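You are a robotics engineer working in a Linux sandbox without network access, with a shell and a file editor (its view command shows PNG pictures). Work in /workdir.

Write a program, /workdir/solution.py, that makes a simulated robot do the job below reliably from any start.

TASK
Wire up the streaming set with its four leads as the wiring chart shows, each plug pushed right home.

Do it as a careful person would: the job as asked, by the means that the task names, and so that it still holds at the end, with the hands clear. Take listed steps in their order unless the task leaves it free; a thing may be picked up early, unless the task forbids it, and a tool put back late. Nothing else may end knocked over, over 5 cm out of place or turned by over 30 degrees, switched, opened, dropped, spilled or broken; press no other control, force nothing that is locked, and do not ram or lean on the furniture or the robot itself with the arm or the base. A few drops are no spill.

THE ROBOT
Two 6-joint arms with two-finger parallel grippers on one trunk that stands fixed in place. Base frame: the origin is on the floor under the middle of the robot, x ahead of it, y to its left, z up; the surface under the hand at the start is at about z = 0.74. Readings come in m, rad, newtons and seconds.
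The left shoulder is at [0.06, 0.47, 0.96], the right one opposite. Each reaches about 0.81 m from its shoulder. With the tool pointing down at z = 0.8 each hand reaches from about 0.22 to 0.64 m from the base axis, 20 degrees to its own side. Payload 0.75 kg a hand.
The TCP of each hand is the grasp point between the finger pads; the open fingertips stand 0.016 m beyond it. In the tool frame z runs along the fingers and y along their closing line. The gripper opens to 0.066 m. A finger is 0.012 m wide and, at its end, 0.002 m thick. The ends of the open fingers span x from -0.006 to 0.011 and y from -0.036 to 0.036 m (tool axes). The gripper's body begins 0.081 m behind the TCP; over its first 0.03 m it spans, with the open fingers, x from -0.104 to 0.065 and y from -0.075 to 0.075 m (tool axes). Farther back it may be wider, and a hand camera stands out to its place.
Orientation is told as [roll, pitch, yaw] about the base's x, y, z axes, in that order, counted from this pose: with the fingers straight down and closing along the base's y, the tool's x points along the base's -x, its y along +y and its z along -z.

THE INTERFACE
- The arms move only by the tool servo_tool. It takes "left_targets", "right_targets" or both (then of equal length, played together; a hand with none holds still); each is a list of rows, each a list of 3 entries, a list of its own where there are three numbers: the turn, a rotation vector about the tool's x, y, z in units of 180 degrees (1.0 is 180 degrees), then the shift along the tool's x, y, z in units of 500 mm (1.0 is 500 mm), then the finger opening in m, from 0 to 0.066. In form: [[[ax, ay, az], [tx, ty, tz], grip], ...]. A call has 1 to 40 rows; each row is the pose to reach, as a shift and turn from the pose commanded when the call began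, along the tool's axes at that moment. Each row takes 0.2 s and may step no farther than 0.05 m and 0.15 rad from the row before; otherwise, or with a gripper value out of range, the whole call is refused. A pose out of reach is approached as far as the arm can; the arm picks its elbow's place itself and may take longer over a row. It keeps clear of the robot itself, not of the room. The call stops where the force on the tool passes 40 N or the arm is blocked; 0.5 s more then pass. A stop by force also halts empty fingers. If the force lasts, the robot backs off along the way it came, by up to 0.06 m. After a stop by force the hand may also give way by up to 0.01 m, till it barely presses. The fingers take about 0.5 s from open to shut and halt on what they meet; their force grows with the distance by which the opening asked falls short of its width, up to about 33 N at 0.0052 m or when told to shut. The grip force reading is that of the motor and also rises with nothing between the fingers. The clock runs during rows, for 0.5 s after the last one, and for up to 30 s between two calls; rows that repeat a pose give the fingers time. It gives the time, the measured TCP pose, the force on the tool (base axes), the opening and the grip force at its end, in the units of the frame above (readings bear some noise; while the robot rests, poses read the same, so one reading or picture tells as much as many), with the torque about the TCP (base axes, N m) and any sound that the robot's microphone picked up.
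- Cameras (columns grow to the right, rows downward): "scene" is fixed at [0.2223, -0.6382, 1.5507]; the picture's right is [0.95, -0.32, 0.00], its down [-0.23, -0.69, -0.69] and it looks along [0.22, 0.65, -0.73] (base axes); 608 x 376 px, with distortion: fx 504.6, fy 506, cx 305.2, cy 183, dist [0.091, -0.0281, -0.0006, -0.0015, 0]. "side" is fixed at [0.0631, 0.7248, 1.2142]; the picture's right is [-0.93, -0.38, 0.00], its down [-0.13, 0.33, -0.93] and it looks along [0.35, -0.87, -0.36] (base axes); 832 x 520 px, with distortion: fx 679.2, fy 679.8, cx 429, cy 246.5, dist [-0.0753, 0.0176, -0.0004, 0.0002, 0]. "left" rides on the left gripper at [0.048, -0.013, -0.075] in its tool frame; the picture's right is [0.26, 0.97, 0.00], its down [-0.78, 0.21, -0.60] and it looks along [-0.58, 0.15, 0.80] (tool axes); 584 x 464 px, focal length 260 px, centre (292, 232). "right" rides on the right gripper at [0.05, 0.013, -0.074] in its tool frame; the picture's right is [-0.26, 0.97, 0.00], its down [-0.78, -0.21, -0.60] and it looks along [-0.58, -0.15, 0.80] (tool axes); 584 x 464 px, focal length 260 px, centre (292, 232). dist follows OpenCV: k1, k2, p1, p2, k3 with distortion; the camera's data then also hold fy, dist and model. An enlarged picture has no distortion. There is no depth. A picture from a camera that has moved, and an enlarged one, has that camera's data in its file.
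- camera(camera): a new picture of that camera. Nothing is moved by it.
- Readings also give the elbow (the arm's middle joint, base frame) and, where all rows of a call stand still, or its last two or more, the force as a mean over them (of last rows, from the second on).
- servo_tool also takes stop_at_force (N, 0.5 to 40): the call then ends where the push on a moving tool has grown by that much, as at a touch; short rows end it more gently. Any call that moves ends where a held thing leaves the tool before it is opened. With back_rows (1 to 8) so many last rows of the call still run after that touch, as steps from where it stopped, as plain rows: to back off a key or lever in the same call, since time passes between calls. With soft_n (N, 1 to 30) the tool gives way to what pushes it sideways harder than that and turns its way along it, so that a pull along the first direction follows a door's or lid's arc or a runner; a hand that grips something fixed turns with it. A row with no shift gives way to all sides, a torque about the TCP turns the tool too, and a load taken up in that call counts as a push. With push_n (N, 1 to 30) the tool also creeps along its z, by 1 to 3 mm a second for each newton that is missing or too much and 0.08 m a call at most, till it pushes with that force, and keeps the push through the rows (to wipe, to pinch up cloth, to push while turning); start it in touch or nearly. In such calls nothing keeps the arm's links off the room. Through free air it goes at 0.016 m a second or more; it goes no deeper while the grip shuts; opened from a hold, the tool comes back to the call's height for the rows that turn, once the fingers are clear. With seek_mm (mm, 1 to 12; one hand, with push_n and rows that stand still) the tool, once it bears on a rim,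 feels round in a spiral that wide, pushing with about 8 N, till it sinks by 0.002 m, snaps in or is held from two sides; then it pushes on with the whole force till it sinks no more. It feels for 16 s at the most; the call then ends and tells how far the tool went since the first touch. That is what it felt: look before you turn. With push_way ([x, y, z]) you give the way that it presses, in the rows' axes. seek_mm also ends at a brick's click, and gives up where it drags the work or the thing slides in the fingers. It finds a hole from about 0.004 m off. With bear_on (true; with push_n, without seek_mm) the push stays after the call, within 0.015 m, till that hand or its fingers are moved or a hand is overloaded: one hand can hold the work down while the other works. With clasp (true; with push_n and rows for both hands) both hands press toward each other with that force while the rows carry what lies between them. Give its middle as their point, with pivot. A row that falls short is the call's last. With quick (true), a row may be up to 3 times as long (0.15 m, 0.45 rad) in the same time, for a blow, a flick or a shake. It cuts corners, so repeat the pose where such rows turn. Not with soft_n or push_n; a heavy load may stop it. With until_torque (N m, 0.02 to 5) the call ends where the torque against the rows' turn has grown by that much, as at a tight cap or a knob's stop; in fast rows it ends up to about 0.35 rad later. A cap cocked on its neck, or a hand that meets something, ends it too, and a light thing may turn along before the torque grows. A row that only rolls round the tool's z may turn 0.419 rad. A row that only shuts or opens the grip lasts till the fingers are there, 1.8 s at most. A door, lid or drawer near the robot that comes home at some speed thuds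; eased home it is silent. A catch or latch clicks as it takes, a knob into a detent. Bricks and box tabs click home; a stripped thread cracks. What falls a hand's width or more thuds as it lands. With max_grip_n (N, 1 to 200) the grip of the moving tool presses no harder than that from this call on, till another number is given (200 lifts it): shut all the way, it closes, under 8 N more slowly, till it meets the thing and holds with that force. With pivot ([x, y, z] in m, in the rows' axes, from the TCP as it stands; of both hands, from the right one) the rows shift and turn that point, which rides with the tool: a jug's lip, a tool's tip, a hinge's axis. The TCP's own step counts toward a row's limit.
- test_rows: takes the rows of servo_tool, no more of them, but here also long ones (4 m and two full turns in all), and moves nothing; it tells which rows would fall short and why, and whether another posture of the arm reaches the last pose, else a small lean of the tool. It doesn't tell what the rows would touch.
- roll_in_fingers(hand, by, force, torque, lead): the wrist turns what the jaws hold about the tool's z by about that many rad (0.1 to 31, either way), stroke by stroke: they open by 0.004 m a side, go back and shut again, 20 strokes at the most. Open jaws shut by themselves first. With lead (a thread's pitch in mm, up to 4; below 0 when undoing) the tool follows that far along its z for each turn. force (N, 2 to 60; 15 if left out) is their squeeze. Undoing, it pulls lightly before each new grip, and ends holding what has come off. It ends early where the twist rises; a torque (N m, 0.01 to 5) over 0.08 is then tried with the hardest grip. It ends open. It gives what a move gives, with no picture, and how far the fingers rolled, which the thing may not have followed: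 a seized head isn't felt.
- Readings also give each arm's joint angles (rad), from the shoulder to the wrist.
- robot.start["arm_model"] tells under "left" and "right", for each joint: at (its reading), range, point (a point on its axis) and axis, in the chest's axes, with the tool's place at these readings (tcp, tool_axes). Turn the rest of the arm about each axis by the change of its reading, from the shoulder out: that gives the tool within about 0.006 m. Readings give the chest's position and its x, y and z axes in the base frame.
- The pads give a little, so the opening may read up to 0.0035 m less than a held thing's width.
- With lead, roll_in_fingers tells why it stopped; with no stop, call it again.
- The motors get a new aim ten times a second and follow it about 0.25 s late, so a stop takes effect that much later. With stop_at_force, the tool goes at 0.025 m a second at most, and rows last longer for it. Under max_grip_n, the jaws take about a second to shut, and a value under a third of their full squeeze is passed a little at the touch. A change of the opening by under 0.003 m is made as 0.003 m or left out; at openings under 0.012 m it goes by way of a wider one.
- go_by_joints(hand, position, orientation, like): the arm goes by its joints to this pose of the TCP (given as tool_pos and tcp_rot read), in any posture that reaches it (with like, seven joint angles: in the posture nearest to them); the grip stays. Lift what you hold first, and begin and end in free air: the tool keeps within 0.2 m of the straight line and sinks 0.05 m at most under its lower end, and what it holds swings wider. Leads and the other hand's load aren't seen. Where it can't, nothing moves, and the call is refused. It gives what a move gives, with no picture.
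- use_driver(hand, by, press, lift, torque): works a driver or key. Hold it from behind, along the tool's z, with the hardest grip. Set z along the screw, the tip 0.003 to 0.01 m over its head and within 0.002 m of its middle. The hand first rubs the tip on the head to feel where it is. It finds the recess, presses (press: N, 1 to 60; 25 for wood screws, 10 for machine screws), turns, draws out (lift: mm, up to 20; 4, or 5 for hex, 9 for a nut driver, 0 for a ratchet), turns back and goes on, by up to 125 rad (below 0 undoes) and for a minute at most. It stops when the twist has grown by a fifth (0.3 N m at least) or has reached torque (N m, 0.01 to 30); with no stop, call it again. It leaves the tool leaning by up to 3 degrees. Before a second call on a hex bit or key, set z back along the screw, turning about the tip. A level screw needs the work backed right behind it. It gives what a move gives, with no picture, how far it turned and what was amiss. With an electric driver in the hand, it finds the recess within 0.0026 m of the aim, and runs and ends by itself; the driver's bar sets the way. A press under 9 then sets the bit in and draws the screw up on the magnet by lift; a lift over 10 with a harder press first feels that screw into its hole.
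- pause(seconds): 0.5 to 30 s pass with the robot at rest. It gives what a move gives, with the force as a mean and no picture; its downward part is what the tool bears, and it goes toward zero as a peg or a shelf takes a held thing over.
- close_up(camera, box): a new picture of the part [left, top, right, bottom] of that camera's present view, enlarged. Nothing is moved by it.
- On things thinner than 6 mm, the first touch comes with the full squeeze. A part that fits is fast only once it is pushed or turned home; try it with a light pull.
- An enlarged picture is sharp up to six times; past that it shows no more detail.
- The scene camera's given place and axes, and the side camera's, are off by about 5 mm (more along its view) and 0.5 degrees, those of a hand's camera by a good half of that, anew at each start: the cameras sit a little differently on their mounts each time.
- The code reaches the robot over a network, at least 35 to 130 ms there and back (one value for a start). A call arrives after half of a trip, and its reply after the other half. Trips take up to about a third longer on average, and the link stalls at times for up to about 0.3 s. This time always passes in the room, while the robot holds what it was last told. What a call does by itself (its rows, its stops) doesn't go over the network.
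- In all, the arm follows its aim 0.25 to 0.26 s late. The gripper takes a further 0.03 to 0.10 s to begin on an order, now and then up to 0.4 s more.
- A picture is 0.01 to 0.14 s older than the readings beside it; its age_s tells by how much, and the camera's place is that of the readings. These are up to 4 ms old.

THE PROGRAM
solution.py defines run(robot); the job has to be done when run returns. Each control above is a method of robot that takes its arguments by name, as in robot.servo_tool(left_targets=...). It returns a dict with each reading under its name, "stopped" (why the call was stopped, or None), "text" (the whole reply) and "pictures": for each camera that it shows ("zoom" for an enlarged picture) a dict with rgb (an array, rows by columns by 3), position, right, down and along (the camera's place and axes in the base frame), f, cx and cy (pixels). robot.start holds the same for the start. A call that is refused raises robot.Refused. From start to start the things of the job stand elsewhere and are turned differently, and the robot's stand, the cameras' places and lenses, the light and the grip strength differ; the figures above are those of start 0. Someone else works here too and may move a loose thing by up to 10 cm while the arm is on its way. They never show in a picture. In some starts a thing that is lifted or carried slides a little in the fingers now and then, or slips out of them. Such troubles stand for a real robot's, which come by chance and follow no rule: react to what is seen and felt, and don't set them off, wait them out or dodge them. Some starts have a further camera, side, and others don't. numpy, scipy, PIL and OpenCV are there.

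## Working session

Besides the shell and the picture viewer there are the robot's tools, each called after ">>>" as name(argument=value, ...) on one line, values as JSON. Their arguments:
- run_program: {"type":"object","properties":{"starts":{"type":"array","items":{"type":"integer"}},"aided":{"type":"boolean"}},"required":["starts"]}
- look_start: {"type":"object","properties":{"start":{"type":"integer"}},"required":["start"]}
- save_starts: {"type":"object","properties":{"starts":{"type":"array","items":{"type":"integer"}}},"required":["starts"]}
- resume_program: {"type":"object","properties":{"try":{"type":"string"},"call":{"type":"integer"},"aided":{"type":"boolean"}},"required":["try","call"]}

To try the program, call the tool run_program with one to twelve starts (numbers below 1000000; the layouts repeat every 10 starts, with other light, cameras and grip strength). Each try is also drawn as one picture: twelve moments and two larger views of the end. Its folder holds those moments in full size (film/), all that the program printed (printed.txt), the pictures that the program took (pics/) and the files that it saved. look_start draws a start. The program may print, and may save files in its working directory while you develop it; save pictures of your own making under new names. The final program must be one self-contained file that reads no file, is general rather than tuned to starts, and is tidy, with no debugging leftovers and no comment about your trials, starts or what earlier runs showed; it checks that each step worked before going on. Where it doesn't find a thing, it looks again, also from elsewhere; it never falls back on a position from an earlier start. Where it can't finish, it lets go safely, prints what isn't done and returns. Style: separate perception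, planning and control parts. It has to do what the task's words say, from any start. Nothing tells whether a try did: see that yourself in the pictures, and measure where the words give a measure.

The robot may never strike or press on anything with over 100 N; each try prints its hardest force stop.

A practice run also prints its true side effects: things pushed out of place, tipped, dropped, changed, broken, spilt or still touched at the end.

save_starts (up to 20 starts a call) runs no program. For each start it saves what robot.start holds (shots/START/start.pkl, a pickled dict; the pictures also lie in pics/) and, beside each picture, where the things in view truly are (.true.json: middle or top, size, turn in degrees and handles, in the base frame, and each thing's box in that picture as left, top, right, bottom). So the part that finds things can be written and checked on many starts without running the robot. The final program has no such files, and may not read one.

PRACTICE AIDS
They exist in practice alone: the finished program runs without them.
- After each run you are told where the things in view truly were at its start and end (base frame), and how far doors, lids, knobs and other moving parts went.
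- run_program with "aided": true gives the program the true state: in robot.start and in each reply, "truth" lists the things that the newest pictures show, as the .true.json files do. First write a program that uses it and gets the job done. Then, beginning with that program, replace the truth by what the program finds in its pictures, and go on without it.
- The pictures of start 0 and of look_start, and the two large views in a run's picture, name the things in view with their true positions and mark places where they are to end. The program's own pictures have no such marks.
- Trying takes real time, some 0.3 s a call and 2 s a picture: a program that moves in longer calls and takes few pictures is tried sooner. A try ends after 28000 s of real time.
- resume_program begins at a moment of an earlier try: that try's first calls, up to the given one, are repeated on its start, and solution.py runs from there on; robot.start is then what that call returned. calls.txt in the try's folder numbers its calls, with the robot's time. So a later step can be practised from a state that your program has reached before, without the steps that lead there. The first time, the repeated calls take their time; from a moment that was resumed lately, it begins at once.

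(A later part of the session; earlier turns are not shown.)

```bash
cd /workdir; cat src/b_vision.py
```

```text
# ======================================================================================================
# Perception
# ======================================================================================================

Fit = namedtuple("Fit", "pose share count information")
Plug = namedtuple("Plug", "kind pose share")


class View:
    """A picture, with its colour cast taken out and a mask of what stands in the way."""

    def __init__(self, picture, cast=1.0):
        self.rgb = picture["rgb"].astype(np.float32) / np.float32(cast)
        self.f = picture["f"]
        self.centre = np.array([picture["cx"], picture["cy"]]) - 0.5
        self.size = np.array(self.rgb.shape[1::-1])
        self.hidden = np.zeros(self.rgb.shape[:2], bool)
        r, g, b = np.moveaxis(cv2.GaussianBlur(self.rgb, (0, 0), 0.7), -1, 0)
        self.grey = (r + g + b) / 3
        red, yellow = (r - g) / (r + g + b + 30), (g - b) / (r + g + b + 30)
        self.tints = {
            "video": (red - abs(yellow)) / 0.36,
            "network": (yellow - 0.9 * abs(red)) / 0.19,
            "sound": (-red + np.minimum(yellow, 0)) / 0.23,
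            "usb": (-yellow - 3 * np.maximum(red, 0)) / 0.20,
        }
        self.coloured = np.max(list(self.tints.values()), axis=0) > 0.5

    def project(self, points):
        return points[..., :2] / np.maximum(points[..., 2:], 5 * MM) * self.f + self.centre

    def shows(self, pixels, mask=None):
        inside = ((pixels > 3) & (pixels < self.size - 4)).all(axis=-1)
        index = np.clip(pixels, 0, self.size - 1).astype(int)
        return inside & ~(self.hidden if mask is None else mask)[index[..., 1], index[..., 0]]

    def paint(self, hulls, pose, margin=0):
        """A mask of the pixels that these convex solids cover."""
        mask = np.zeros(self.grey.shape, np.uint8)
        for corners in hulls:
            pixels = np.clip(self.project(apply(pose, corners)), -2e4, 2e4).astype(np.float32)
            cv2.fillConvexPoly(mask, np.round(cv2.convexHull(pixels) * 8).astype(np.int32), 1, cv2.LINE_8, 3)
        return grown(mask, margin)


def disc(radius):
    return cv2.getStructuringElement(cv2.MORPH_ELLIPSE, (2 * round(radius) + 1,) * 2)


def grown(mask, margin):
    return cv2.dilate(mask.astype(np.uint8), disc(margin)) > 0


def sample(image, pixels):
    flat = pixels.reshape(-1, pixels.shape[-2], 2).astype(np.float32)
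    values = cv2.remap(image, flat, None, cv2.INTER_LINEAR, borderMode=cv2.BORDER_REPLICATE)
    return values.reshape(pixels.shape[:-1] + image.shape[2:])


def camera_pose(picture):
    return from_axes([picture[axis] for axis in ("right", "down", "along")], picture["position"])


def colour_cast(picture):
    """The colour that grey things have in this camera."""
    rgb = picture["rgb"].reshape(-1, 3).astype(float)
    level = rgb.mean(axis=1, keepdims=True) + 1e-3
    return np.median((rgb / level)[(level[:, 0] > 50) & (level[:, 0] < 235)], axis=0)


def outline(view, hulls, pose):
    """Points on the joint outline of convex solids, with their pixels, outward normals and solids' numbers."""
    shapes = []
    for corners in hulls:
        pixels = view.project(apply(pose, corners)).astype(np.float32)
        order = cv2.convexHull(pixels, returnPoints=False)[:, 0]
        shapes.append((corners[order], pixels[order], np.roll(pixels[order], -1, axis=0) - pixels[order]))
    result = []
    for number, (corners, _, sides) in enumerate(shapes):
        run = np.r_[0, np.cumsum(np.linalg.norm(sides, axis=1))]
        stations = np.arange(0, run[-1], max(2.5, run[-1] / 240))
        i = np.searchsorted(run, stations, "right") - 1
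        share = ((stations - run[i]) / (run[i + 1] - run[i]))[:, None]
        points = corners[i] + share * (np.roll(corners, -1, axis=0)[i] - corners[i])
        pixels, keep = view.project(apply(pose, points)), np.ones(len(points), bool)
        for _, starts, ways in shapes[:number] + shapes[number + 1:]:
            keep &= ((pixels[:, None] - starts) * unit(ways[:, ::-1] * [1, -1])).sum(axis=2).max(axis=1) > 2
        result.append((points[keep], pixels[keep], unit(sides[i][keep, ::-1] * [1, -1]), np.full(keep.sum(), number)))
    return [np.concatenate(column) for column in zip(*result)]


def adjust(view, pose, points, pixels, across, prior, prior_cov, scale):
    """Robust least squares for a model's pose in the camera, from points that should lie on image lines."""
    belief = inv(prior_cov)
    for _ in range(4):
        seen = apply(pose, points)
        error = ((view.project(seen) - pixels) * across).sum(axis=1)
        slope = np.c_[across, -(across * seen[:, :2]).sum(axis=1) / seen[:, 2]] * view.f / seen[:, 2:] @ pose[:3, :3]
        jacobian = np.c_[slope, np.cross(points, slope)]
        weighted = jacobian.T / (1 + (error / scale) ** 2) / max(scale, 1.0) ** 2
        information = weighted @ jacobian
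        pose = pose @ twist(np.linalg.solve(information + belief, -weighted @ error - belief @ untwist(inv(prior) @ pose)))
    return pose, error, information


def fit_fingers(view, gap, guess):
    """The tool's pose in its camera, from the outline of the dark fingers."""
    hulls = finger_hulls(gap)
    light = cv2.GaussianBlur(np.log(view.grey + 15), (0, 0), 1.0)
    points, _, outward, part = outline(view, hulls, guess)
    points, outward = apply(guess, points[part < 2][::2]), outward[part < 2][::2]
    grid = np.arange(-12, 13) * MM
    shifts = np.array(list(itertools.product(grid, grid, grid[::3])))
    scores = []
    for some in np.array_split(shifts, 12):
        pixels = view.project(points + some[:, None])
        contrast = sample(light, pixels + 4 * outward) - sample(light, pixels - 4 * outward)
        scores.extend(np.clip(contrast, -1, 0.6).sum(axis=1))
    pose = shifted(guess, *shifts[np.argmax(scores)])
    for reach in (8, 4, 2, 2):
        points, pixels, outward, part = outline(view, hulls, pose)
        steps = np.arange(-reach, reach + 0.01, 0.5)
        slope = np.gradient(sample(view.grey, pixels[:, None] + steps[:, None] * outward[:, None]), axis=1)
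        shown = (part < 2) & view.shows(pixels)
        good = shown & (slope.max(axis=1) > 2)
        found = pixels + steps[slope.argmax(axis=1)][:, None] * outward
        pose, error, information = adjust(view, pose, points[good], found[good], outward[good], guess,
                                          np.diag(spread(4, 0.15) ** 2), max(reach / 3, 1.0))
    count = (abs(error) < 1.5).sum()
    return Fit(pose, count / max(shown.sum(), 1), count, information)


def search_set(view, guess, cov):
    """The set's pose in the camera at which its light, dark and wooden parts best fit the picture."""
    smooth = cv2.GaussianBlur(view.rgb, (0, 0), 1.2)
    warmth = (smooth[..., 0] - smooth[..., 2]) / (smooth.sum(axis=2) + 60)
    layers = np.dstack([np.log(smooth.mean(axis=2) + 15), warmth, ~view.hidden]).astype(np.float32)
    layers[[0, -1], :, 2] = layers[:, [0, -1], 2] = 0

    def score(steps):
        values = sample(layers, view.project(np.array([apply(guess @ twist(s), SURFACE_POINTS) for s in steps])))
        shown = values[..., 2:]
        count = shown.sum(axis=1, keepdims=True) + 1
        a, b = ((v - (v * shown).sum(axis=1, keepdims=True) / count) * shown for v in (values[..., :2], SURFACE_LOOKS))
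        likeness = (a * b).sum(axis=1) / np.sqrt((a * a).sum(axis=1) * (b * b).sum(axis=1) + 1e-3)
        oddness = ((steps @ inv(cov)) * steps).sum(axis=1)
        return likeness.mean(axis=1) * (count[:, 0, 0] / len(SURFACE_POINTS)) ** 0.15 - 0.002 * oddness

    random = np.random.default_rng(0)
    steps = random.multivariate_normal(np.zeros(6), cov, 4000)
    scores = np.concatenate([score(some) for some in np.array_split(steps, 8)])
    for size in np.geomspace(1, 0.05, 20):
        best = np.argsort(-scores)[:int(10 + 90 * size)]
        steps, scores = steps[best], scores[best]
        young = steps[random.integers(len(steps), size=400)] + random.normal(size=(400, 6)) * size * spread(10, 2)
        steps, scores = np.r_[steps, young], np.r_[scores, score(young)]
    return guess @ twist(steps[scores.argmax()])


def match_set_edges(view, pose, reach):
    """Which of the set's edge points are in view, which were found, their pixels and their normals."""
    covered = view.hidden | grown(view.coloured, 4)
    pixels = view.project(apply(pose, EDGE_POINTS))
    along = unit(view.project(apply(pose, EDGE_POINTS + 1e-4 * EDGE_ALONG)) - pixels)
    lighter = view.project(apply(pose, EDGE_POINTS + 1e-4 * EDGE_LIGHTER)) - pixels
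    across = along[:, ::-1] * [-1, 1]
    across *= np.sign((lighter * across).sum(axis=1))[:, None]
    steps = np.arange(-round(reach) - 1.5, round(reach) + 1.51, 0.5)
    rays = pixels[:, None] + steps[:, None] * across[:, None]
    profile = sum(sample(view.grey, rays + a * along[:, None]) for a in (-1.5, 0, 1.5)) / 3
    slope = profile[:, 2:] - profile[:, :-2]
    slope = np.where(EDGE_SIGNED[:, None], slope, abs(slope))
    peak = slope[:, 1:-1].argmax(axis=1) + 1
    a, b, c = (slope[np.arange(len(peak)), peak + k] for k in (-1, 0, 1))
    offset = steps[1:-1][peak] + 0.5 * np.clip((a - c) / (2 * (a - 2 * b + c) - 1e-9), -1, 1)
    found = pixels + offset[:, None] * across
    shown = view.shows(pixels, covered) & (apply(pose, EDGE_POINTS)[:, 2] > 0.02)
    return shown, shown & (b > 1.5) & (b >= a) & (b >= c) & view.shows(found, covered), found, across


def fit_set(view, pose, prior, cov, reaches=(3.0, 2.0, 1.0, 0.8, 0.8)):
    """The set's pose in the camera from its edges, sought within so many millimetres."""
    for reach in reaches:
        reach = max(reach * MM * view.f / abs(inv(pose)[0, 3]) * 0.8, 1.0)
        shown, good, found, across = match_set_edges(view, pose, reach)
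        pose, error, information = adjust(view, pose, EDGE_POINTS[good], found[good], across[good], prior, cov,
                                          max(reach / 4, 0.4))
    count = (EDGE_OF_SOCKET[good] & (abs(error) < max(0.6, reach / 3))).sum()
    return Fit(pose, count / max((shown & EDGE_OF_SOCKET).sum(), 1), count, information)


def find_set(view, guess, cov):
    """Fit the set where only a rough guess is at hand. Its sockets look alike, so try their neighbours too."""
    rough = search_set(view, guess, cov)
    starts = [rough @ frame((0, y * MM, 0)) for y in range(-40, 41, 5)]
    return max((fit_set(view, start, guess, cov, (6, 4, 3, 2, 1, 1)) for start in starts), key=lambda fit: fit.count)


def match_plug_outline(view, kind, pose, reach):
    """The outline points that were found, their pixels, their normals, and how many were in view."""
    points, pixels, outward, _ = outline(view, HULLS[kind], pose)
    shown = view.shows(pixels) & (points[:, 0] > -KINDS[kind].length - 0.99 * GUARD)
    steps = np.arange(-reach - 2, reach + 2.01, 0.5)
    rays = pixels[:, None] + steps[:, None] * outward[:, None]
    tint = sample(view.tints[kind], rays)
    leaves = (tint[:, 3:-4] >= 0.42) & (tint[:, 4:-3] < 0.42) & (tint[:, :-7] > 0.47) & (tint[:, 7:] < 0.37)
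    nearest = np.where(leaves, abs(steps[3:-4]), np.inf).argmin(axis=1) + 3
    change = np.linalg.norm(np.gradient(sample(view.rgb, rays), axis=1), axis=2)
    change *= abs(np.arange(len(steps)) - nearest[:, None] - 0.5) < 4
    weight = np.maximum(change - 0.6 * change.max(axis=1, keepdims=True), 0) + 1e-9
    found = pixels + ((weight @ steps) / weight.sum(axis=1))[:, None] * outward
    good = shown & leaves.any(axis=1) & view.shows(found)
    return points[good], found[good], outward[good], shown.sum()


def fit_plug(view, kind, guess, deviations, reaches=(3.0, 1.5, 1.0, 0.6)):
    """A plug's pose in the camera from its outline, sought within so many millimetres."""
    middle = frame((-KINDS[kind].length / 2, 0, 0))
    cov = adjoint(middle) @ np.diag(deviations ** 2) @ adjoint(middle).T
    per_mm = MM * view.f / np.linalg.norm((guess @ middle)[:3, 3])
    pose = guess
    for reach in reaches:
        reach = max(reach * per_mm, 1.5)
        points, pixels, outward, shown = match_plug_outline(view, kind, pose, reach)
        if len(points) < 10:
            return Fit(guess, 0.0, 0, None)
        pose, error, information = adjust(view, pose, points, pixels, outward, guess, cov, max(reach / 4, 0.6))
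    count = (abs(error) < max(1.0, 0.3 * per_mm)).sum()
    return Fit(pose, count / shown, count, information)


def likeness_to_plug(view, kind, pose):
    """How well the lead's colour fills this outline and stops at it, from -1 to 1."""
    _, pixels, outward, _ = outline(view, HULLS[kind], pose)
    step = 1.8 * MM * view.f / np.linalg.norm(pose[:3, 3]) * outward
    inside, outside = (np.clip(sample(view.tints[kind], pixels + s) / 0.7, 0, 1) for s in (-step, step))
    return ((inside - outside) * view.shows(pixels)).mean()


MAP_CELL = 1.5 * MM
MAP_POINTS = np.stack(np.meshgrid(np.arange(-0.33, 0, MAP_CELL), np.arange(-0.45, 0.45, MAP_CELL), [TABLE + 5 * MM],
                                  indexing="ij"), axis=-1)[:, :, 0]


def lying(kind, x, y, yaw):
    """The pose of a plug that lies on the table with its body's middle at x, y."""
    return frame((x, y, TABLE + KINDS[kind].height / 2), yaw=yaw) @ frame((KINDS[kind].length / 2, 0, 0))


def middle_of(plug):
    return apply(plug.pose, [-KINDS[plug.kind].length / 2, 0, 0])


def fit_lying_plug(view, camera, kind, pose):
    fit = fit_plug(view, kind, camera @ pose, spread((5, 5, 1.5), (2, 3, 10)), (4.0, 2.5, 1.5, 1.0, 0.6))
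    return Plug(kind, inv(camera) @ fit.pose, min(fit.share, likeness_to_plug(view, kind, fit.pose) / 0.75))


def in_full_view(view, camera, plug):
    ends = np.outer(np.linspace(4 * MM, -KINDS[plug.kind].length - GUARD, 5), [1, 0, 0])
    return view.shows(view.project(apply(camera @ plug.pose, ends))).all()


def find_plugs(view, camera):
    """The plugs that lie on the table in this view; camera is the set's pose in the camera."""
    pixels = view.project(apply(camera, MAP_POINTS))
    shown, plugs = view.shows(pixels), []
    for kind, size in KINDS.items():
        mask = ((sample(view.tints[kind], pixels) > 0.45) & shown).astype(np.uint8)
        count, labels = cv2.connectedComponents(cv2.morphologyEx(mask, cv2.MORPH_OPEN, disc(0.3 * size.width / MAP_CELL)))
        for label in range(1, count):
            cells = MAP_POINTS[labels == label]
            if not 0.3 < len(cells) * MAP_CELL ** 2 / (size.length * size.width) < 5:
                continue
            poses = [lying(kind, *cells.mean(axis=0)[:2], yaw) @ frame((along * MM, 0, 0))
                     for yaw in np.arange(0, 360, 15) * DEG for along in (-5, 0, 5)]
            poses.sort(key=lambda pose: -likeness_to_plug(view, kind, camera @ pose))
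            plugs.append(max((fit_lying_plug(view, camera, kind, pose) for pose in poses[:5]), key=lambda p: p.share))
    return [plug for plug in plugs if plug.share > 0.55 and in_full_view(view, camera, plug)]


class Calibration:
    """Where a hand truly is in the set's frame, learnt from its camera's sightings of the set.

    The unknowns are the set's pose in the base frame, an offset for each joint and one for the tool.
    """

    AHEAD = frame((0.5, 0.0, 0.79))
    PRIOR = np.r_[spread((25, 80, 15), (0.3, 0.3, 4)), np.array([1, 1, 1, 4, 4, 4]) * DEG, spread(1.5, 0.5)]
    SLOP = spread(0.5, 0.15)

    def __init__(self, chain):
        self.chain = chain
        self.values = np.zeros(18)
        self.cov = np.diag(self.PRIOR ** 2)
        self.sightings = []
        self.remainder = np.eye(4)

    def model(self, joints):
        """The hand's pose by the present values, and its twist in the set's frame for a change of each."""
        base = inv(self.AHEAD @ twist(self.values[:6]))
        tool, jacobian = self.chain.forward(joints + self.values[6:12])
        pose = base @ tool @ twist(self.values[12:])
        return pose, np.c_[-np.eye(6), adjoint(base @ frame(tool[:3, 3])) @ jacobian, adjoint(pose)]

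    def slop(self, pose):
        return adjoint(pose) @ np.diag(self.SLOP ** 2) @ adjoint(pose).T

    def from_base(self, pose):
        return inv(self.AHEAD @ twist(self.values[:6])) @ pose

    def pose(self, joints):
        return self.model(joints)[0] @ self.remainder

    def doubt(self, joints):
        pose, jacobian = self.model(joints)
        return jacobian @ self.cov @ jacobian.T + 2 * self.slop(pose)

    def solve(self, pose, joints):
        """The joints' readings at which the hand has this pose, and whether they reach it."""
        tool = self.AHEAD @ twist(self.values[:6]) @ pose @ inv(twist(self.values[12:]) @ self.remainder)
        joints, reached = self.chain.solve(tool, joints + self.values[6:12])
        return joints - self.values[6:12], reached

    def learn(self, joints, pose, information):
        """Take in a sighting, given as the pose that best suits both it and what was known before."""
        loose = information + inv(adjoint(pose) @ np.diag(spread(20, 8) ** 2) @ adjoint(pose).T)
        seen = twist(inv(loose) @ inv(self.doubt(joints)) @ untwist(pose @ inv(self.pose(joints)))) @ pose
        self.sightings.append((joints, seen, inv(inv(loose) + self.slop(pose))))
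        for _ in range(3):
            normal, pull = np.diag(self.PRIOR ** -2), -self.values / self.PRIOR ** 2
            for angles, measured, weight in self.sightings:
                expected, jacobian = self.model(angles)
                error = untwist(measured @ inv(expected))
                weighted = jacobian.T @ weight / max(1.0, np.sqrt(error @ weight @ error) / 4)
                normal, pull = normal + weighted @ jacobian, pull + weighted @ error
            self.cov = inv(normal)
            self.values = self.values + self.cov @ pull
        self.remainder = inv(self.model(joints)[0]) @ pose
```

```bash
cd /workdir; cat src/c_plan.py src/d_control.py; cat tail.py mk.sh dev.py
```

```text
# ======================================================================================================
# Planning
# ======================================================================================================

Job = namedtuple("Job", "plug socket hand pitch")
PITCHES = np.array([27, 22, 32, 17, 12]) * DEG


def hand_at(x, y, z, pitch=0.0, yaw=0.0):
    """A hand's pose, with its fingers leaning forward from straight down by the pitch."""
    return frame((x, y, z), pitch=-pitch, yaw=yaw) @ FINGERS_DOWN


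def grasp_of(kind, pitch):
    """The hand's pose in the plug's frame: the finger ends lie beside the body's middle, just under its axis."""
    return hand_at(-KINDS[kind].length / 2, 0, -1.7 * MM, pitch) @ frame((0, 0, -FINGER_TIP))


def easy_pitch(hand, kind, grasp_at, seat):
    """The first pitch at which this hand can both take the plug there and push it into the seat."""
    for pitch in PITCHES:
        grasp = grasp_of(kind, pitch)
        if hand.ease(grasp_at @ grasp) > 1 and hand.ease(seat @ grasp) > 1.3:
            return pitch
    return None


def choose_job(hands, plugs, sockets, failures):
    jobs = []
    for socket, plug, hand in itertools.product(sockets, plugs, hands):
        if plug.kind != socket.kind:
            continue
        pitch = easy_pitch(hand, plug.kind, plug.pose, seat_of(socket))
        if pitch is None:
            continue
        others = [p for p in plugs if p is not plug]
        mates = [p for p in others if p.kind == plug.kind]
        rest = [s for s in sockets if s.kind == socket.kind and s != socket]
        crossed = any((middle_of(p)[1] - middle_of(plug)[1]) * (s.y - socket.y) < 0 for p in mates for s in rest)
        covered = sum(abs(middle_of(p)[1] - socket.y) < 0.03 for p in others)
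        cost = 3 * crossed + covered + 2 * failures[socket] + (not hand.active) * 0.5 - 0.1 * hand.ease(seat_of(socket) @ grasp_of(plug.kind, pitch))
        jobs.append((cost, Job(plug, socket, hand, pitch)))
    return min(jobs, key=lambda entry: entry[0])[1] if jobs else None


# ======================================================================================================
# Control
# ======================================================================================================

class Setback(Exception):
    """A step did not work, and the plan has to be made anew."""


class Arm:
    """An arm as its motors read it. Each joint trails its aim by some play, so the aim is led by that much."""

    PLAY = np.array([6.0, 12.0, 8.5, 3.0, 2.5, 3.0]) * 1e-3

    def __init__(self, robot, side):
        self.robot, self.side = robot, side
        self.chain = Kinematics(robot.start, side)
        self.grip = WIDE_OPEN
        self.aim = None
        self.read(robot.start)
        self.mount = inv(camera_pose(robot.start["pictures"][side])) @ self.pose

    def read(self, reply):
        self.reply = reply
        self.gap = reply[self.side + "_finger_gap"]
        self.joints = np.array(reply[self.side + "_joint angles"])[self.chain.used]
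        self.arrive(frame(reply[self.side + "_tool_pos"], *reply[self.side + "_tcp_rot"]) @ FINGERS_DOWN)

    def arrive(self, pose):
        self.pose = pose
        self.joints = self.chain.solve(pose, self.joints)[0]
        lead = 0 if self.aim is None else np.clip(self.aim - self.joints, -self.PLAY, self.PLAY)
        self.aim = self.joints + lead

    def play(self, aims, **options):
        for first in range(0, len(aims), 40):
            start = inv(self.chain.forward(self.aim)[0])
            steps = [untwist(start @ self.chain.forward(aim)[0]) for aim in aims[first:first + 40]]
            rows = [[(step[3:] / np.pi).tolist(), (step[:3] / 0.5).tolist(), self.grip] for step in steps]
            reply = self.robot.servo_tool(**{self.side + "_targets": rows}, **options)
            self.aim = None if reply["stopped"] else aims[first:first + 40][-1]
            self.read(reply)
            if reply["stopped"]:
                break
        return reply

    def follow(self, path, **options):
        """Move through these joint angles and come to rest at the last."""
        aims, before, lead = [], self.joints, self.aim - self.joints
        for joints in path:
            moved = abs(joints - before) > 0.7e-3
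            lead = np.where(moved, np.sign(joints - before) * self.PLAY, 0.85 * lead)
            before = np.where(moved, joints, before)
            aims.append(joints + lead)
        return self.play(aims + aims[-1:], **options)

    def stand(self, rows, **options):
        return self.play([self.aim] * rows, **options)

    def picture(self, box=None):
        reply = self.robot.close_up(camera=self.side, box=box) if box else self.robot.camera(camera=self.side)
        picture = reply["pictures"]["zoom" if box else self.side]
        self.arrive(camera_pose(picture) @ self.mount)
        return picture


class Hand:
    """An arm with its camera, moved and read in the set's frame."""

    TRAVEL_HEIGHT = 0.055

    def __init__(self, robot, side):
        self.arm = Arm(robot, side)
        self.side = 1 if side == "left" else -1
        self.lens = robot.start["pictures"][side]
        self.mount = self.arm.mount
        self.cast = colour_cast(self.lens)
        self.calibration = Calibration(self.arm.chain)
        self.active = True

    @property
    def pose(self):
        return self.calibration.pose(self.arm.joints)

    @property
    def camera(self):
        """The set's pose in the camera."""
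        return self.mount @ inv(self.pose)

    def ease(self, pose):
        bearing = np.arctan2(0.47 - self.side * pose[1, 3], 0.4)
        joints, reached = self.calibration.solve(pose, np.array([bearing, 0.7, 1.5, -0.5 * self.side, 0.8, bearing]))
        return self.arm.chain.ease(joints) if reached else -1.0

    def go(self, *poses, stride=0.03, **options):
        """Move along straight lines through these poses."""
        path, start = [self.arm.joints], self.pose
        for end in poses:
            step = untwist(inv(start) @ end)
            count = int(max(np.linalg.norm(step[:3]) / stride, np.linalg.norm(step[3:]) / 0.1)) + 1
            for i in range(count):
                path.append(self.calibration.solve(between(start, end, (i + 1) / count), path[-1])[0])
            start = end
        return self.arm.follow(path[1:], **options)

    def settle(self, pose, tolerance, stride=5 * MM):
        for _ in range(3):
            self.go(pose, stride=stride)
            if np.linalg.norm(self.pose[:3, 3] - pose[:3, 3]) < tolerance:
                break

    def travel(self, pose):
        """Go up, across and down, so as to pass over the plugs and cords."""
        ends = [shifted(p, z=self.TRAVEL_HEIGHT - p[2, 3]) for p in (self.pose, pose) if p[2, 3] < self.TRAVEL_HEIGHT]
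        self.active = True
        self.go(*ends, pose)

    def park(self):
        if self.active:
            self.travel(self.calibration.from_base(hand_at(0.32, 0.33 * self.side, 0.98)))
            self.active = False

    def set_grip(self, opening, rows=1):
        self.arm.grip = float(min(opening, WIDE_OPEN))
        self.arm.stand(rows)

    def look(self, at=None, zoom=1):
        """A view through the camera, enlarged round a point of the set's frame if one is given."""
        box = None
        if at is not None:
            size, (x, y, depth) = np.array(self.lens["rgb"].shape[1::-1]), apply(self.camera, at)
            middle = np.array([x, y]) / depth * self.lens["f"] + [self.lens["cx"], self.lens["cy"]]
            middle = np.clip(middle, size / zoom / 2, size - size / zoom / 2)
            box = [int(edge) for edge in np.r_[middle - size / zoom / 2, middle + size / zoom / 2]]
        view = View(self.arm.picture(box), self.cast)
        view.hidden = view.paint(finger_hulls(self.arm.gap), self.mount, 2 + zoom)
        return view

    def locate(self, view, search=False):
        """Correct the hand's pose by the set in this view, and tell whether the set was seen well."""
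        guess, cov = self.camera, self.calibration.doubt(self.arm.joints)
        fit = fit_set(view, guess, guess, cov)
        if search and fit.share < 0.8:
            fit = find_set(view, guess, cov)
        if fit.share < 0.7 or fit.count < (100 if not self.calibration.sightings else 20):
            return False
        self.calibration.learn(self.arm.joints, inv(fit.pose) @ self.mount, fit.information)
        return True


class Wiring:
    """The job as a whole."""

    def __init__(self, robot):
        self.hands = [Hand(robot, side) for side in ("left", "right")]
        self.plugs = []
        self.seated = set()
        self.failures = Counter()

    @property
    def open_sockets(self):
        return [socket for socket in SOCKETS if socket.wired and socket not in self.seated]

    def use(self, hand):
        for other in self.hands:
            if other is not hand:
                other.park()

    def look(self, hand, at=None, zoom=1):
        view = hand.look(at, zoom)
        for socket in self.seated:
            view.hidden |= view.paint(HULLS[socket.kind], hand.camera @ seat_of(socket), 4 * zoom)
        return view

    # ---- Finding the set and the plugs ----

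    def calibrate(self, hand):
        self.use(hand)
        for x, y, z in ((0.36, 0.05, 0.97), (0.33, 0.15, 1.0), (0.36, -0.03, 0.94), (0.39, 0.1, 0.92)):
            hand.travel(hand.calibration.from_base(hand_at(x, y * hand.side, z, 27 * DEG)))
            picture = hand.arm.picture()
            view = View(picture, hand.cast)
            fingers = fit_fingers(view, hand.arm.gap, hand.mount)
            hand.mount = fingers.pose if fingers.share > 0.6 else hand.mount
            view.hidden = view.paint(finger_hulls(hand.arm.gap), hand.mount, 3)
            if fingers.share > 0.6 and hand.locate(view, search=True):
                break
        else:
            raise Setback("the set was not found")
        for y, pitch, yaw in ((0.03, 25, -15), (0.14, 20, -25), (0.10, 27, 15)):
            pose = hand.calibration.from_base(hand_at(0.38, y * hand.side, 0.87, pitch * DEG, yaw * hand.side * DEG))
            hand.travel(pose)
            self.observe(hand, search=True)

    def observe(self, hand, search=False):
        """Look, and bring the list of loose plugs up to date."""
        view = self.look(hand)
        hand.locate(view, search)
        found = find_plugs(view, hand.camera)
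        found.sort(key=lambda plug: -plug.share)
        kept = [old for old in self.plugs if not in_full_view(view, hand.camera, old) and not any(
            new.kind == old.kind and np.linalg.norm(middle_of(new) - middle_of(old)) < 0.015 for new in found)]
        self.plugs = found + kept
        return view

    def survey(self, hand, places):
        self.use(hand)
        hand.arm.grip = WIDE_OPEN
        for x, y in places:
            pose = hand.calibration.from_base(hand_at(x, y * hand.side, 0.95))
            hand.travel(shifted(pose, x=x - pose[0, 3]))
            self.observe(hand)

    # ---- Taking a plug ----

    def pick(self, hand, plug, pitch):
        """Take the plug and lift it. Gives its pose in the tool's frame."""
        size, grasp = KINDS[plug.kind], grasp_of(plug.kind, pitch)
        self.plugs = [other for other in self.plugs if other is not plug]
        self.use(hand)
        hand.arm.grip = WIDE_OPEN
        hand.travel(shifted(plug.pose @ frame((-0.02, 0, 0)) @ grasp, z=0.05))
        hand.locate(self.look(hand))
        for height in (15 * MM, 0):
            view = self.look(hand, middle_of(plug), 2.5)
            plug = fit_lying_plug(view, hand.camera, plug.kind, plug.pose)
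            if plug.share < 0.6:
                raise Setback(f"the {plug.kind} plug is not where it was seen")
            level = lying(plug.kind, *middle_of(plug)[:2], heading(plug.pose))
            hand.arm.grip = size.width + 16 * MM
            hand.settle(shifted(level @ grasp, z=height), 1.5 * MM if height else MM, 10 * MM if height else 5 * MM)
        hand.set_grip(0.0)
        held = inv(hand.pose) @ level
        held[1, 3] = 0
        if not -2.5 * MM < hand.arm.gap - size.width < MM:
            raise Setback(f"the fingers did not close on the {plug.kind} plug")
        hand.go(shifted(hand.pose, z=0.03), stride=0.01)
        return self.see_held(hand, plug.kind, held)

    def see_held(self, hand, kind, held, locate=False):
        view = self.look(hand, apply(hand.pose @ held, [-8 * MM, 0, 0]), 3)
        fit = fit_plug(view, kind, hand.mount @ held, spread((3, 1, 3), (2, 8, 2)))
        if fit.share < 0.5:
            raise Setback(f"the {kind} plug is not seen in the fingers")
        if locate:
            view.hidden |= view.paint(HULLS[kind], fit.pose, 10)
            hand.locate(view)
        return inv(hand.mount) @ fit.pose

    # ---- Plugging in ----

    def line_up(self, hand, socket, held):
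        def before(distance):
            return seat_of(socket) @ frame((-KINDS[socket.kind].tongue - distance, 0, 0)) @ inv(held)

        hand.travel(shifted(before(25 * MM), z=5 * MM))
        hand.locate(self.look(hand))
        held = self.see_held(hand, socket.kind, held, locate=True)
        hand.settle(before(10 * MM), MM)
        held = self.see_held(hand, socket.kind, held, locate=True)
        hand.settle(before(3 * MM), 0.5 * MM, 2 * MM)
        return self.see_held(hand, socket.kind, held, locate=True)

    def push(self, hand, force, rows=5, **options):
        ahead = hand.calibration.solve(shifted(hand.pose, x=5 * MM), hand.arm.joints)[0]
        way = unit((inv(hand.arm.pose) @ hand.arm.chain.forward(ahead)[0])[:3, 3])
        return hand.arm.stand(rows, push_n=force, push_way=way.tolist(), **options)

    def plug_in(self, hand, socket, held):
        held = self.line_up(hand, socket, held)
        for _ in range(3):
            reply = self.push(hand, 25, seek_mm=2)
            held = self.see_held(hand, socket.kind, held)
            if "snap" in reply["text"]:
                break
        hand.set_grip(KINDS[socket.kind].width + 14 * MM)
        hand.go(shifted(hand.pose, x=-0.01, z=0.025), stride=0.01)
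        view = hand.look(apply(seat_of(socket), [-0.012, 0, 0]), 2.5)
        fit = fit_plug(view, socket.kind, hand.camera @ seat_of(socket), spread((3, 1, 1), 2))
        if fit.share < 0.5:
            raise Setback("not in")
        self.seated.add(socket)

    def work(self):
        for hand in self.hands:
            self.calibrate(hand)
            self.survey(hand, [(-0.13, 0.05), (-0.13, 0.2)])
        for _ in range(12):
            job = choose_job(self.hands, self.plugs, self.open_sockets, self.failures)
            if job is None:
                break
            try:
                self.plug_in(job.hand, job.socket, self.pick(job.hand, job.plug, job.pitch))
                print(f"{job.socket.name}: plugged in")
            except Setback as setback:
                print(f"{job.socket.name}: {setback}")
                self.failures[job.socket] += 1
                job.hand.set_grip(0.04)
                self.survey(job.hand, [(-0.13, 0.05), (-0.13, 0.2)])
        for hand in self.hands:
            hand.park()


def run(robot):
    Wiring(robot).work()


# ---------------- development only ----------------
import pickle as _pk, functools as _ft
from scipy.spatial.transform import Rotation as _R
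np.set_printoptions(suppress=True,precision=1,linewidth=220)
def _show(T): return np.r_[T[:3,3]*1000,_R.from_matrix(T[:3,:3]).as_euler('xyz',degrees=True)]
_LOG=[];_NOTES=[];_STATE={}
def _p(*a): _NOTES.append(' '.join(str(x) for x in (f"[{len(_LOG)-1} {max(e[2].get('time_s',0) for e in _LOG[-5:]):.0f}s]",*a)))
class _Rec:
    def __init__(s,r):
        s._r=r;s.start=r.start;s.Refused=r.Refused;_LOG.append(('start',{},s._pack(r.start)))
    def _pack(s,rep):
        rep=dict(rep);rep['pictures']={k:{**p,'rgb':cv2.imencode('.png',p['rgb'])[1]} for k,p in (rep.get('pictures') or {}).items() if k!='scene' and k!='side'};return rep
    def __getattr__(s,n):
        def f(**k):
            rep=getattr(s._r,n)(**k);_LOG.append((n,k,s._pack(rep)))
            x=[l for l in rep['text'].split('\n') if l.startswith(('heard','stopped','the '))]
            if x: _p('   >>',x)
            return rep
        return f
def _wrap(owner,name,after):
    g=globals() if owner is None else None
    f=g[name] if g else getattr(owner,name)
    def w(*a,**k):
        r=f(*a,**k);after(r,*a,**k);return r
    if g: g[name]=w
    else: setattr(owner,name,w)
def _truth(kind):
    t=_LOG[-1][2].get('truth') or []
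    return [(x['centre'],x.get('yaw'),x.get('tilt')) for x in t if x['name']==kind+' plug']
_wrap(Hand,'go',lambda r,h,*P,**k:_p('  go',h.arm.side,_show(P[-1]@FINGERS_DOWN),'err',_show(h.pose@FINGERS_DOWN)-_show(P[-1]@FINGERS_DOWN),'F',r[h.arm.side+'_wrist_force'],'q',h.arm.joints[[2,4]].round(2).tolist()))
_wrap(Hand,'set_grip',lambda r,h,*a,**k:_p('  grip',a,h.arm.gap,h.arm.reply[h.arm.side+'_grasp_force'],_show(h.pose@FINGERS_DOWN)))
_wrap(None,'fit_fingers',lambda r,v,g,P:_p('  fingers',round(r.share,2),_show(inv(P)@r.pose)))
_wrap(None,'find_plugs',lambda r,*a:_p('  plugs',[(p.kind[0],*(middle_of(p)*1e3).round().astype(int).tolist(),round(heading(p.pose)/DEG),round(float(p.share),2)) for p in r]))
_wrap(None,'choose_job',lambda j,*a:_p('JOB',j and (j.socket.name,j.hand.arm.side,round(j.pitch/DEG),_show(j.plug.pose))))
_wrap(Wiring,'push',lambda r,w,h,*a,**k:_p('  push',a,k,_show(h.pose@_STATE['held']),'F',r[h.arm.side+'_wrist_force']))
def _locate(h,view,search=False,_f=Hand.locate):
    H=h.pose;r=_f(h,view,search);_p('  locate',r,_STATE['set'],_show(h.pose@FINGERS_DOWN)-_show(H@FINGERS_DOWN));return r
Hand.locate=_locate
_wrap(None,'fit_set',lambda r,*a:_STATE.update(set=(round(float(r.share),2),int(r.count))))
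_wrap(None,'find_set',lambda r,*a:_STATE.update(set=('find',round(float(r.share),2),int(r.count))))
_wrap(None,'fit_plug',lambda r,*a,**k:_STATE.update(plug=r))
def _held(r,w,h,kind,held,*a,**k):
    _STATE['held']=r;_p('  held',round(_STATE['plug'].share,2),_show(inv(held)@r),'in set',_show(h.pose@r),_truth(kind))
_wrap(Wiring,'see_held',_held)
_run=run
def run(robot):
    try: _run(_Rec(robot))
    finally:
        _pk.dump(_LOG,open('out.pkl','wb'));open('notes.txt','w').write('\n'.join(_NOTES)+'\n')
#!/bin/sh
cat /workdir/src/*.py /workdir/tail.py $1 > /workdir/solution.py
import glob,pickle,sys,os,time
for _f in sorted(glob.glob('/workdir/src/*.py')): exec(compile(open(_f).read(),_f,'exec'))
from mont import mont
from scipy.spatial.transform import Rotation
np.set_printoptions(suppress=True,precision=2,linewidth=200)
def show(T): return np.r_[T[:3,3]*1000,Rotation.from_matrix(T[:3,:3]).as_euler('xyz',degrees=True)]
def bgr(v): return (255*np.clip(v.rgb[...,::-1]/255,0,1)**.75).astype('u1').copy()
def dots(im,px,col,r=0.8):
    for u in px:
        if abs(u).max()<2e3: cv2.circle(im,tuple((u*8).astype(int)),int(r*8),col,-1,cv2.LINE_AA,3)
def tool(reply,side): return frame(reply[side+"_tool_pos"],*reply[side+"_tcp_rot"])@FINGERS_DOWN
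def label(im,t):
    im=im[::-1,::-1].copy();cv2.putText(im,t,(4,14),0,.5,(0,0,0),3);cv2.putText(im,t,(4,14),0,.5,(0,255,255),1);return im
```

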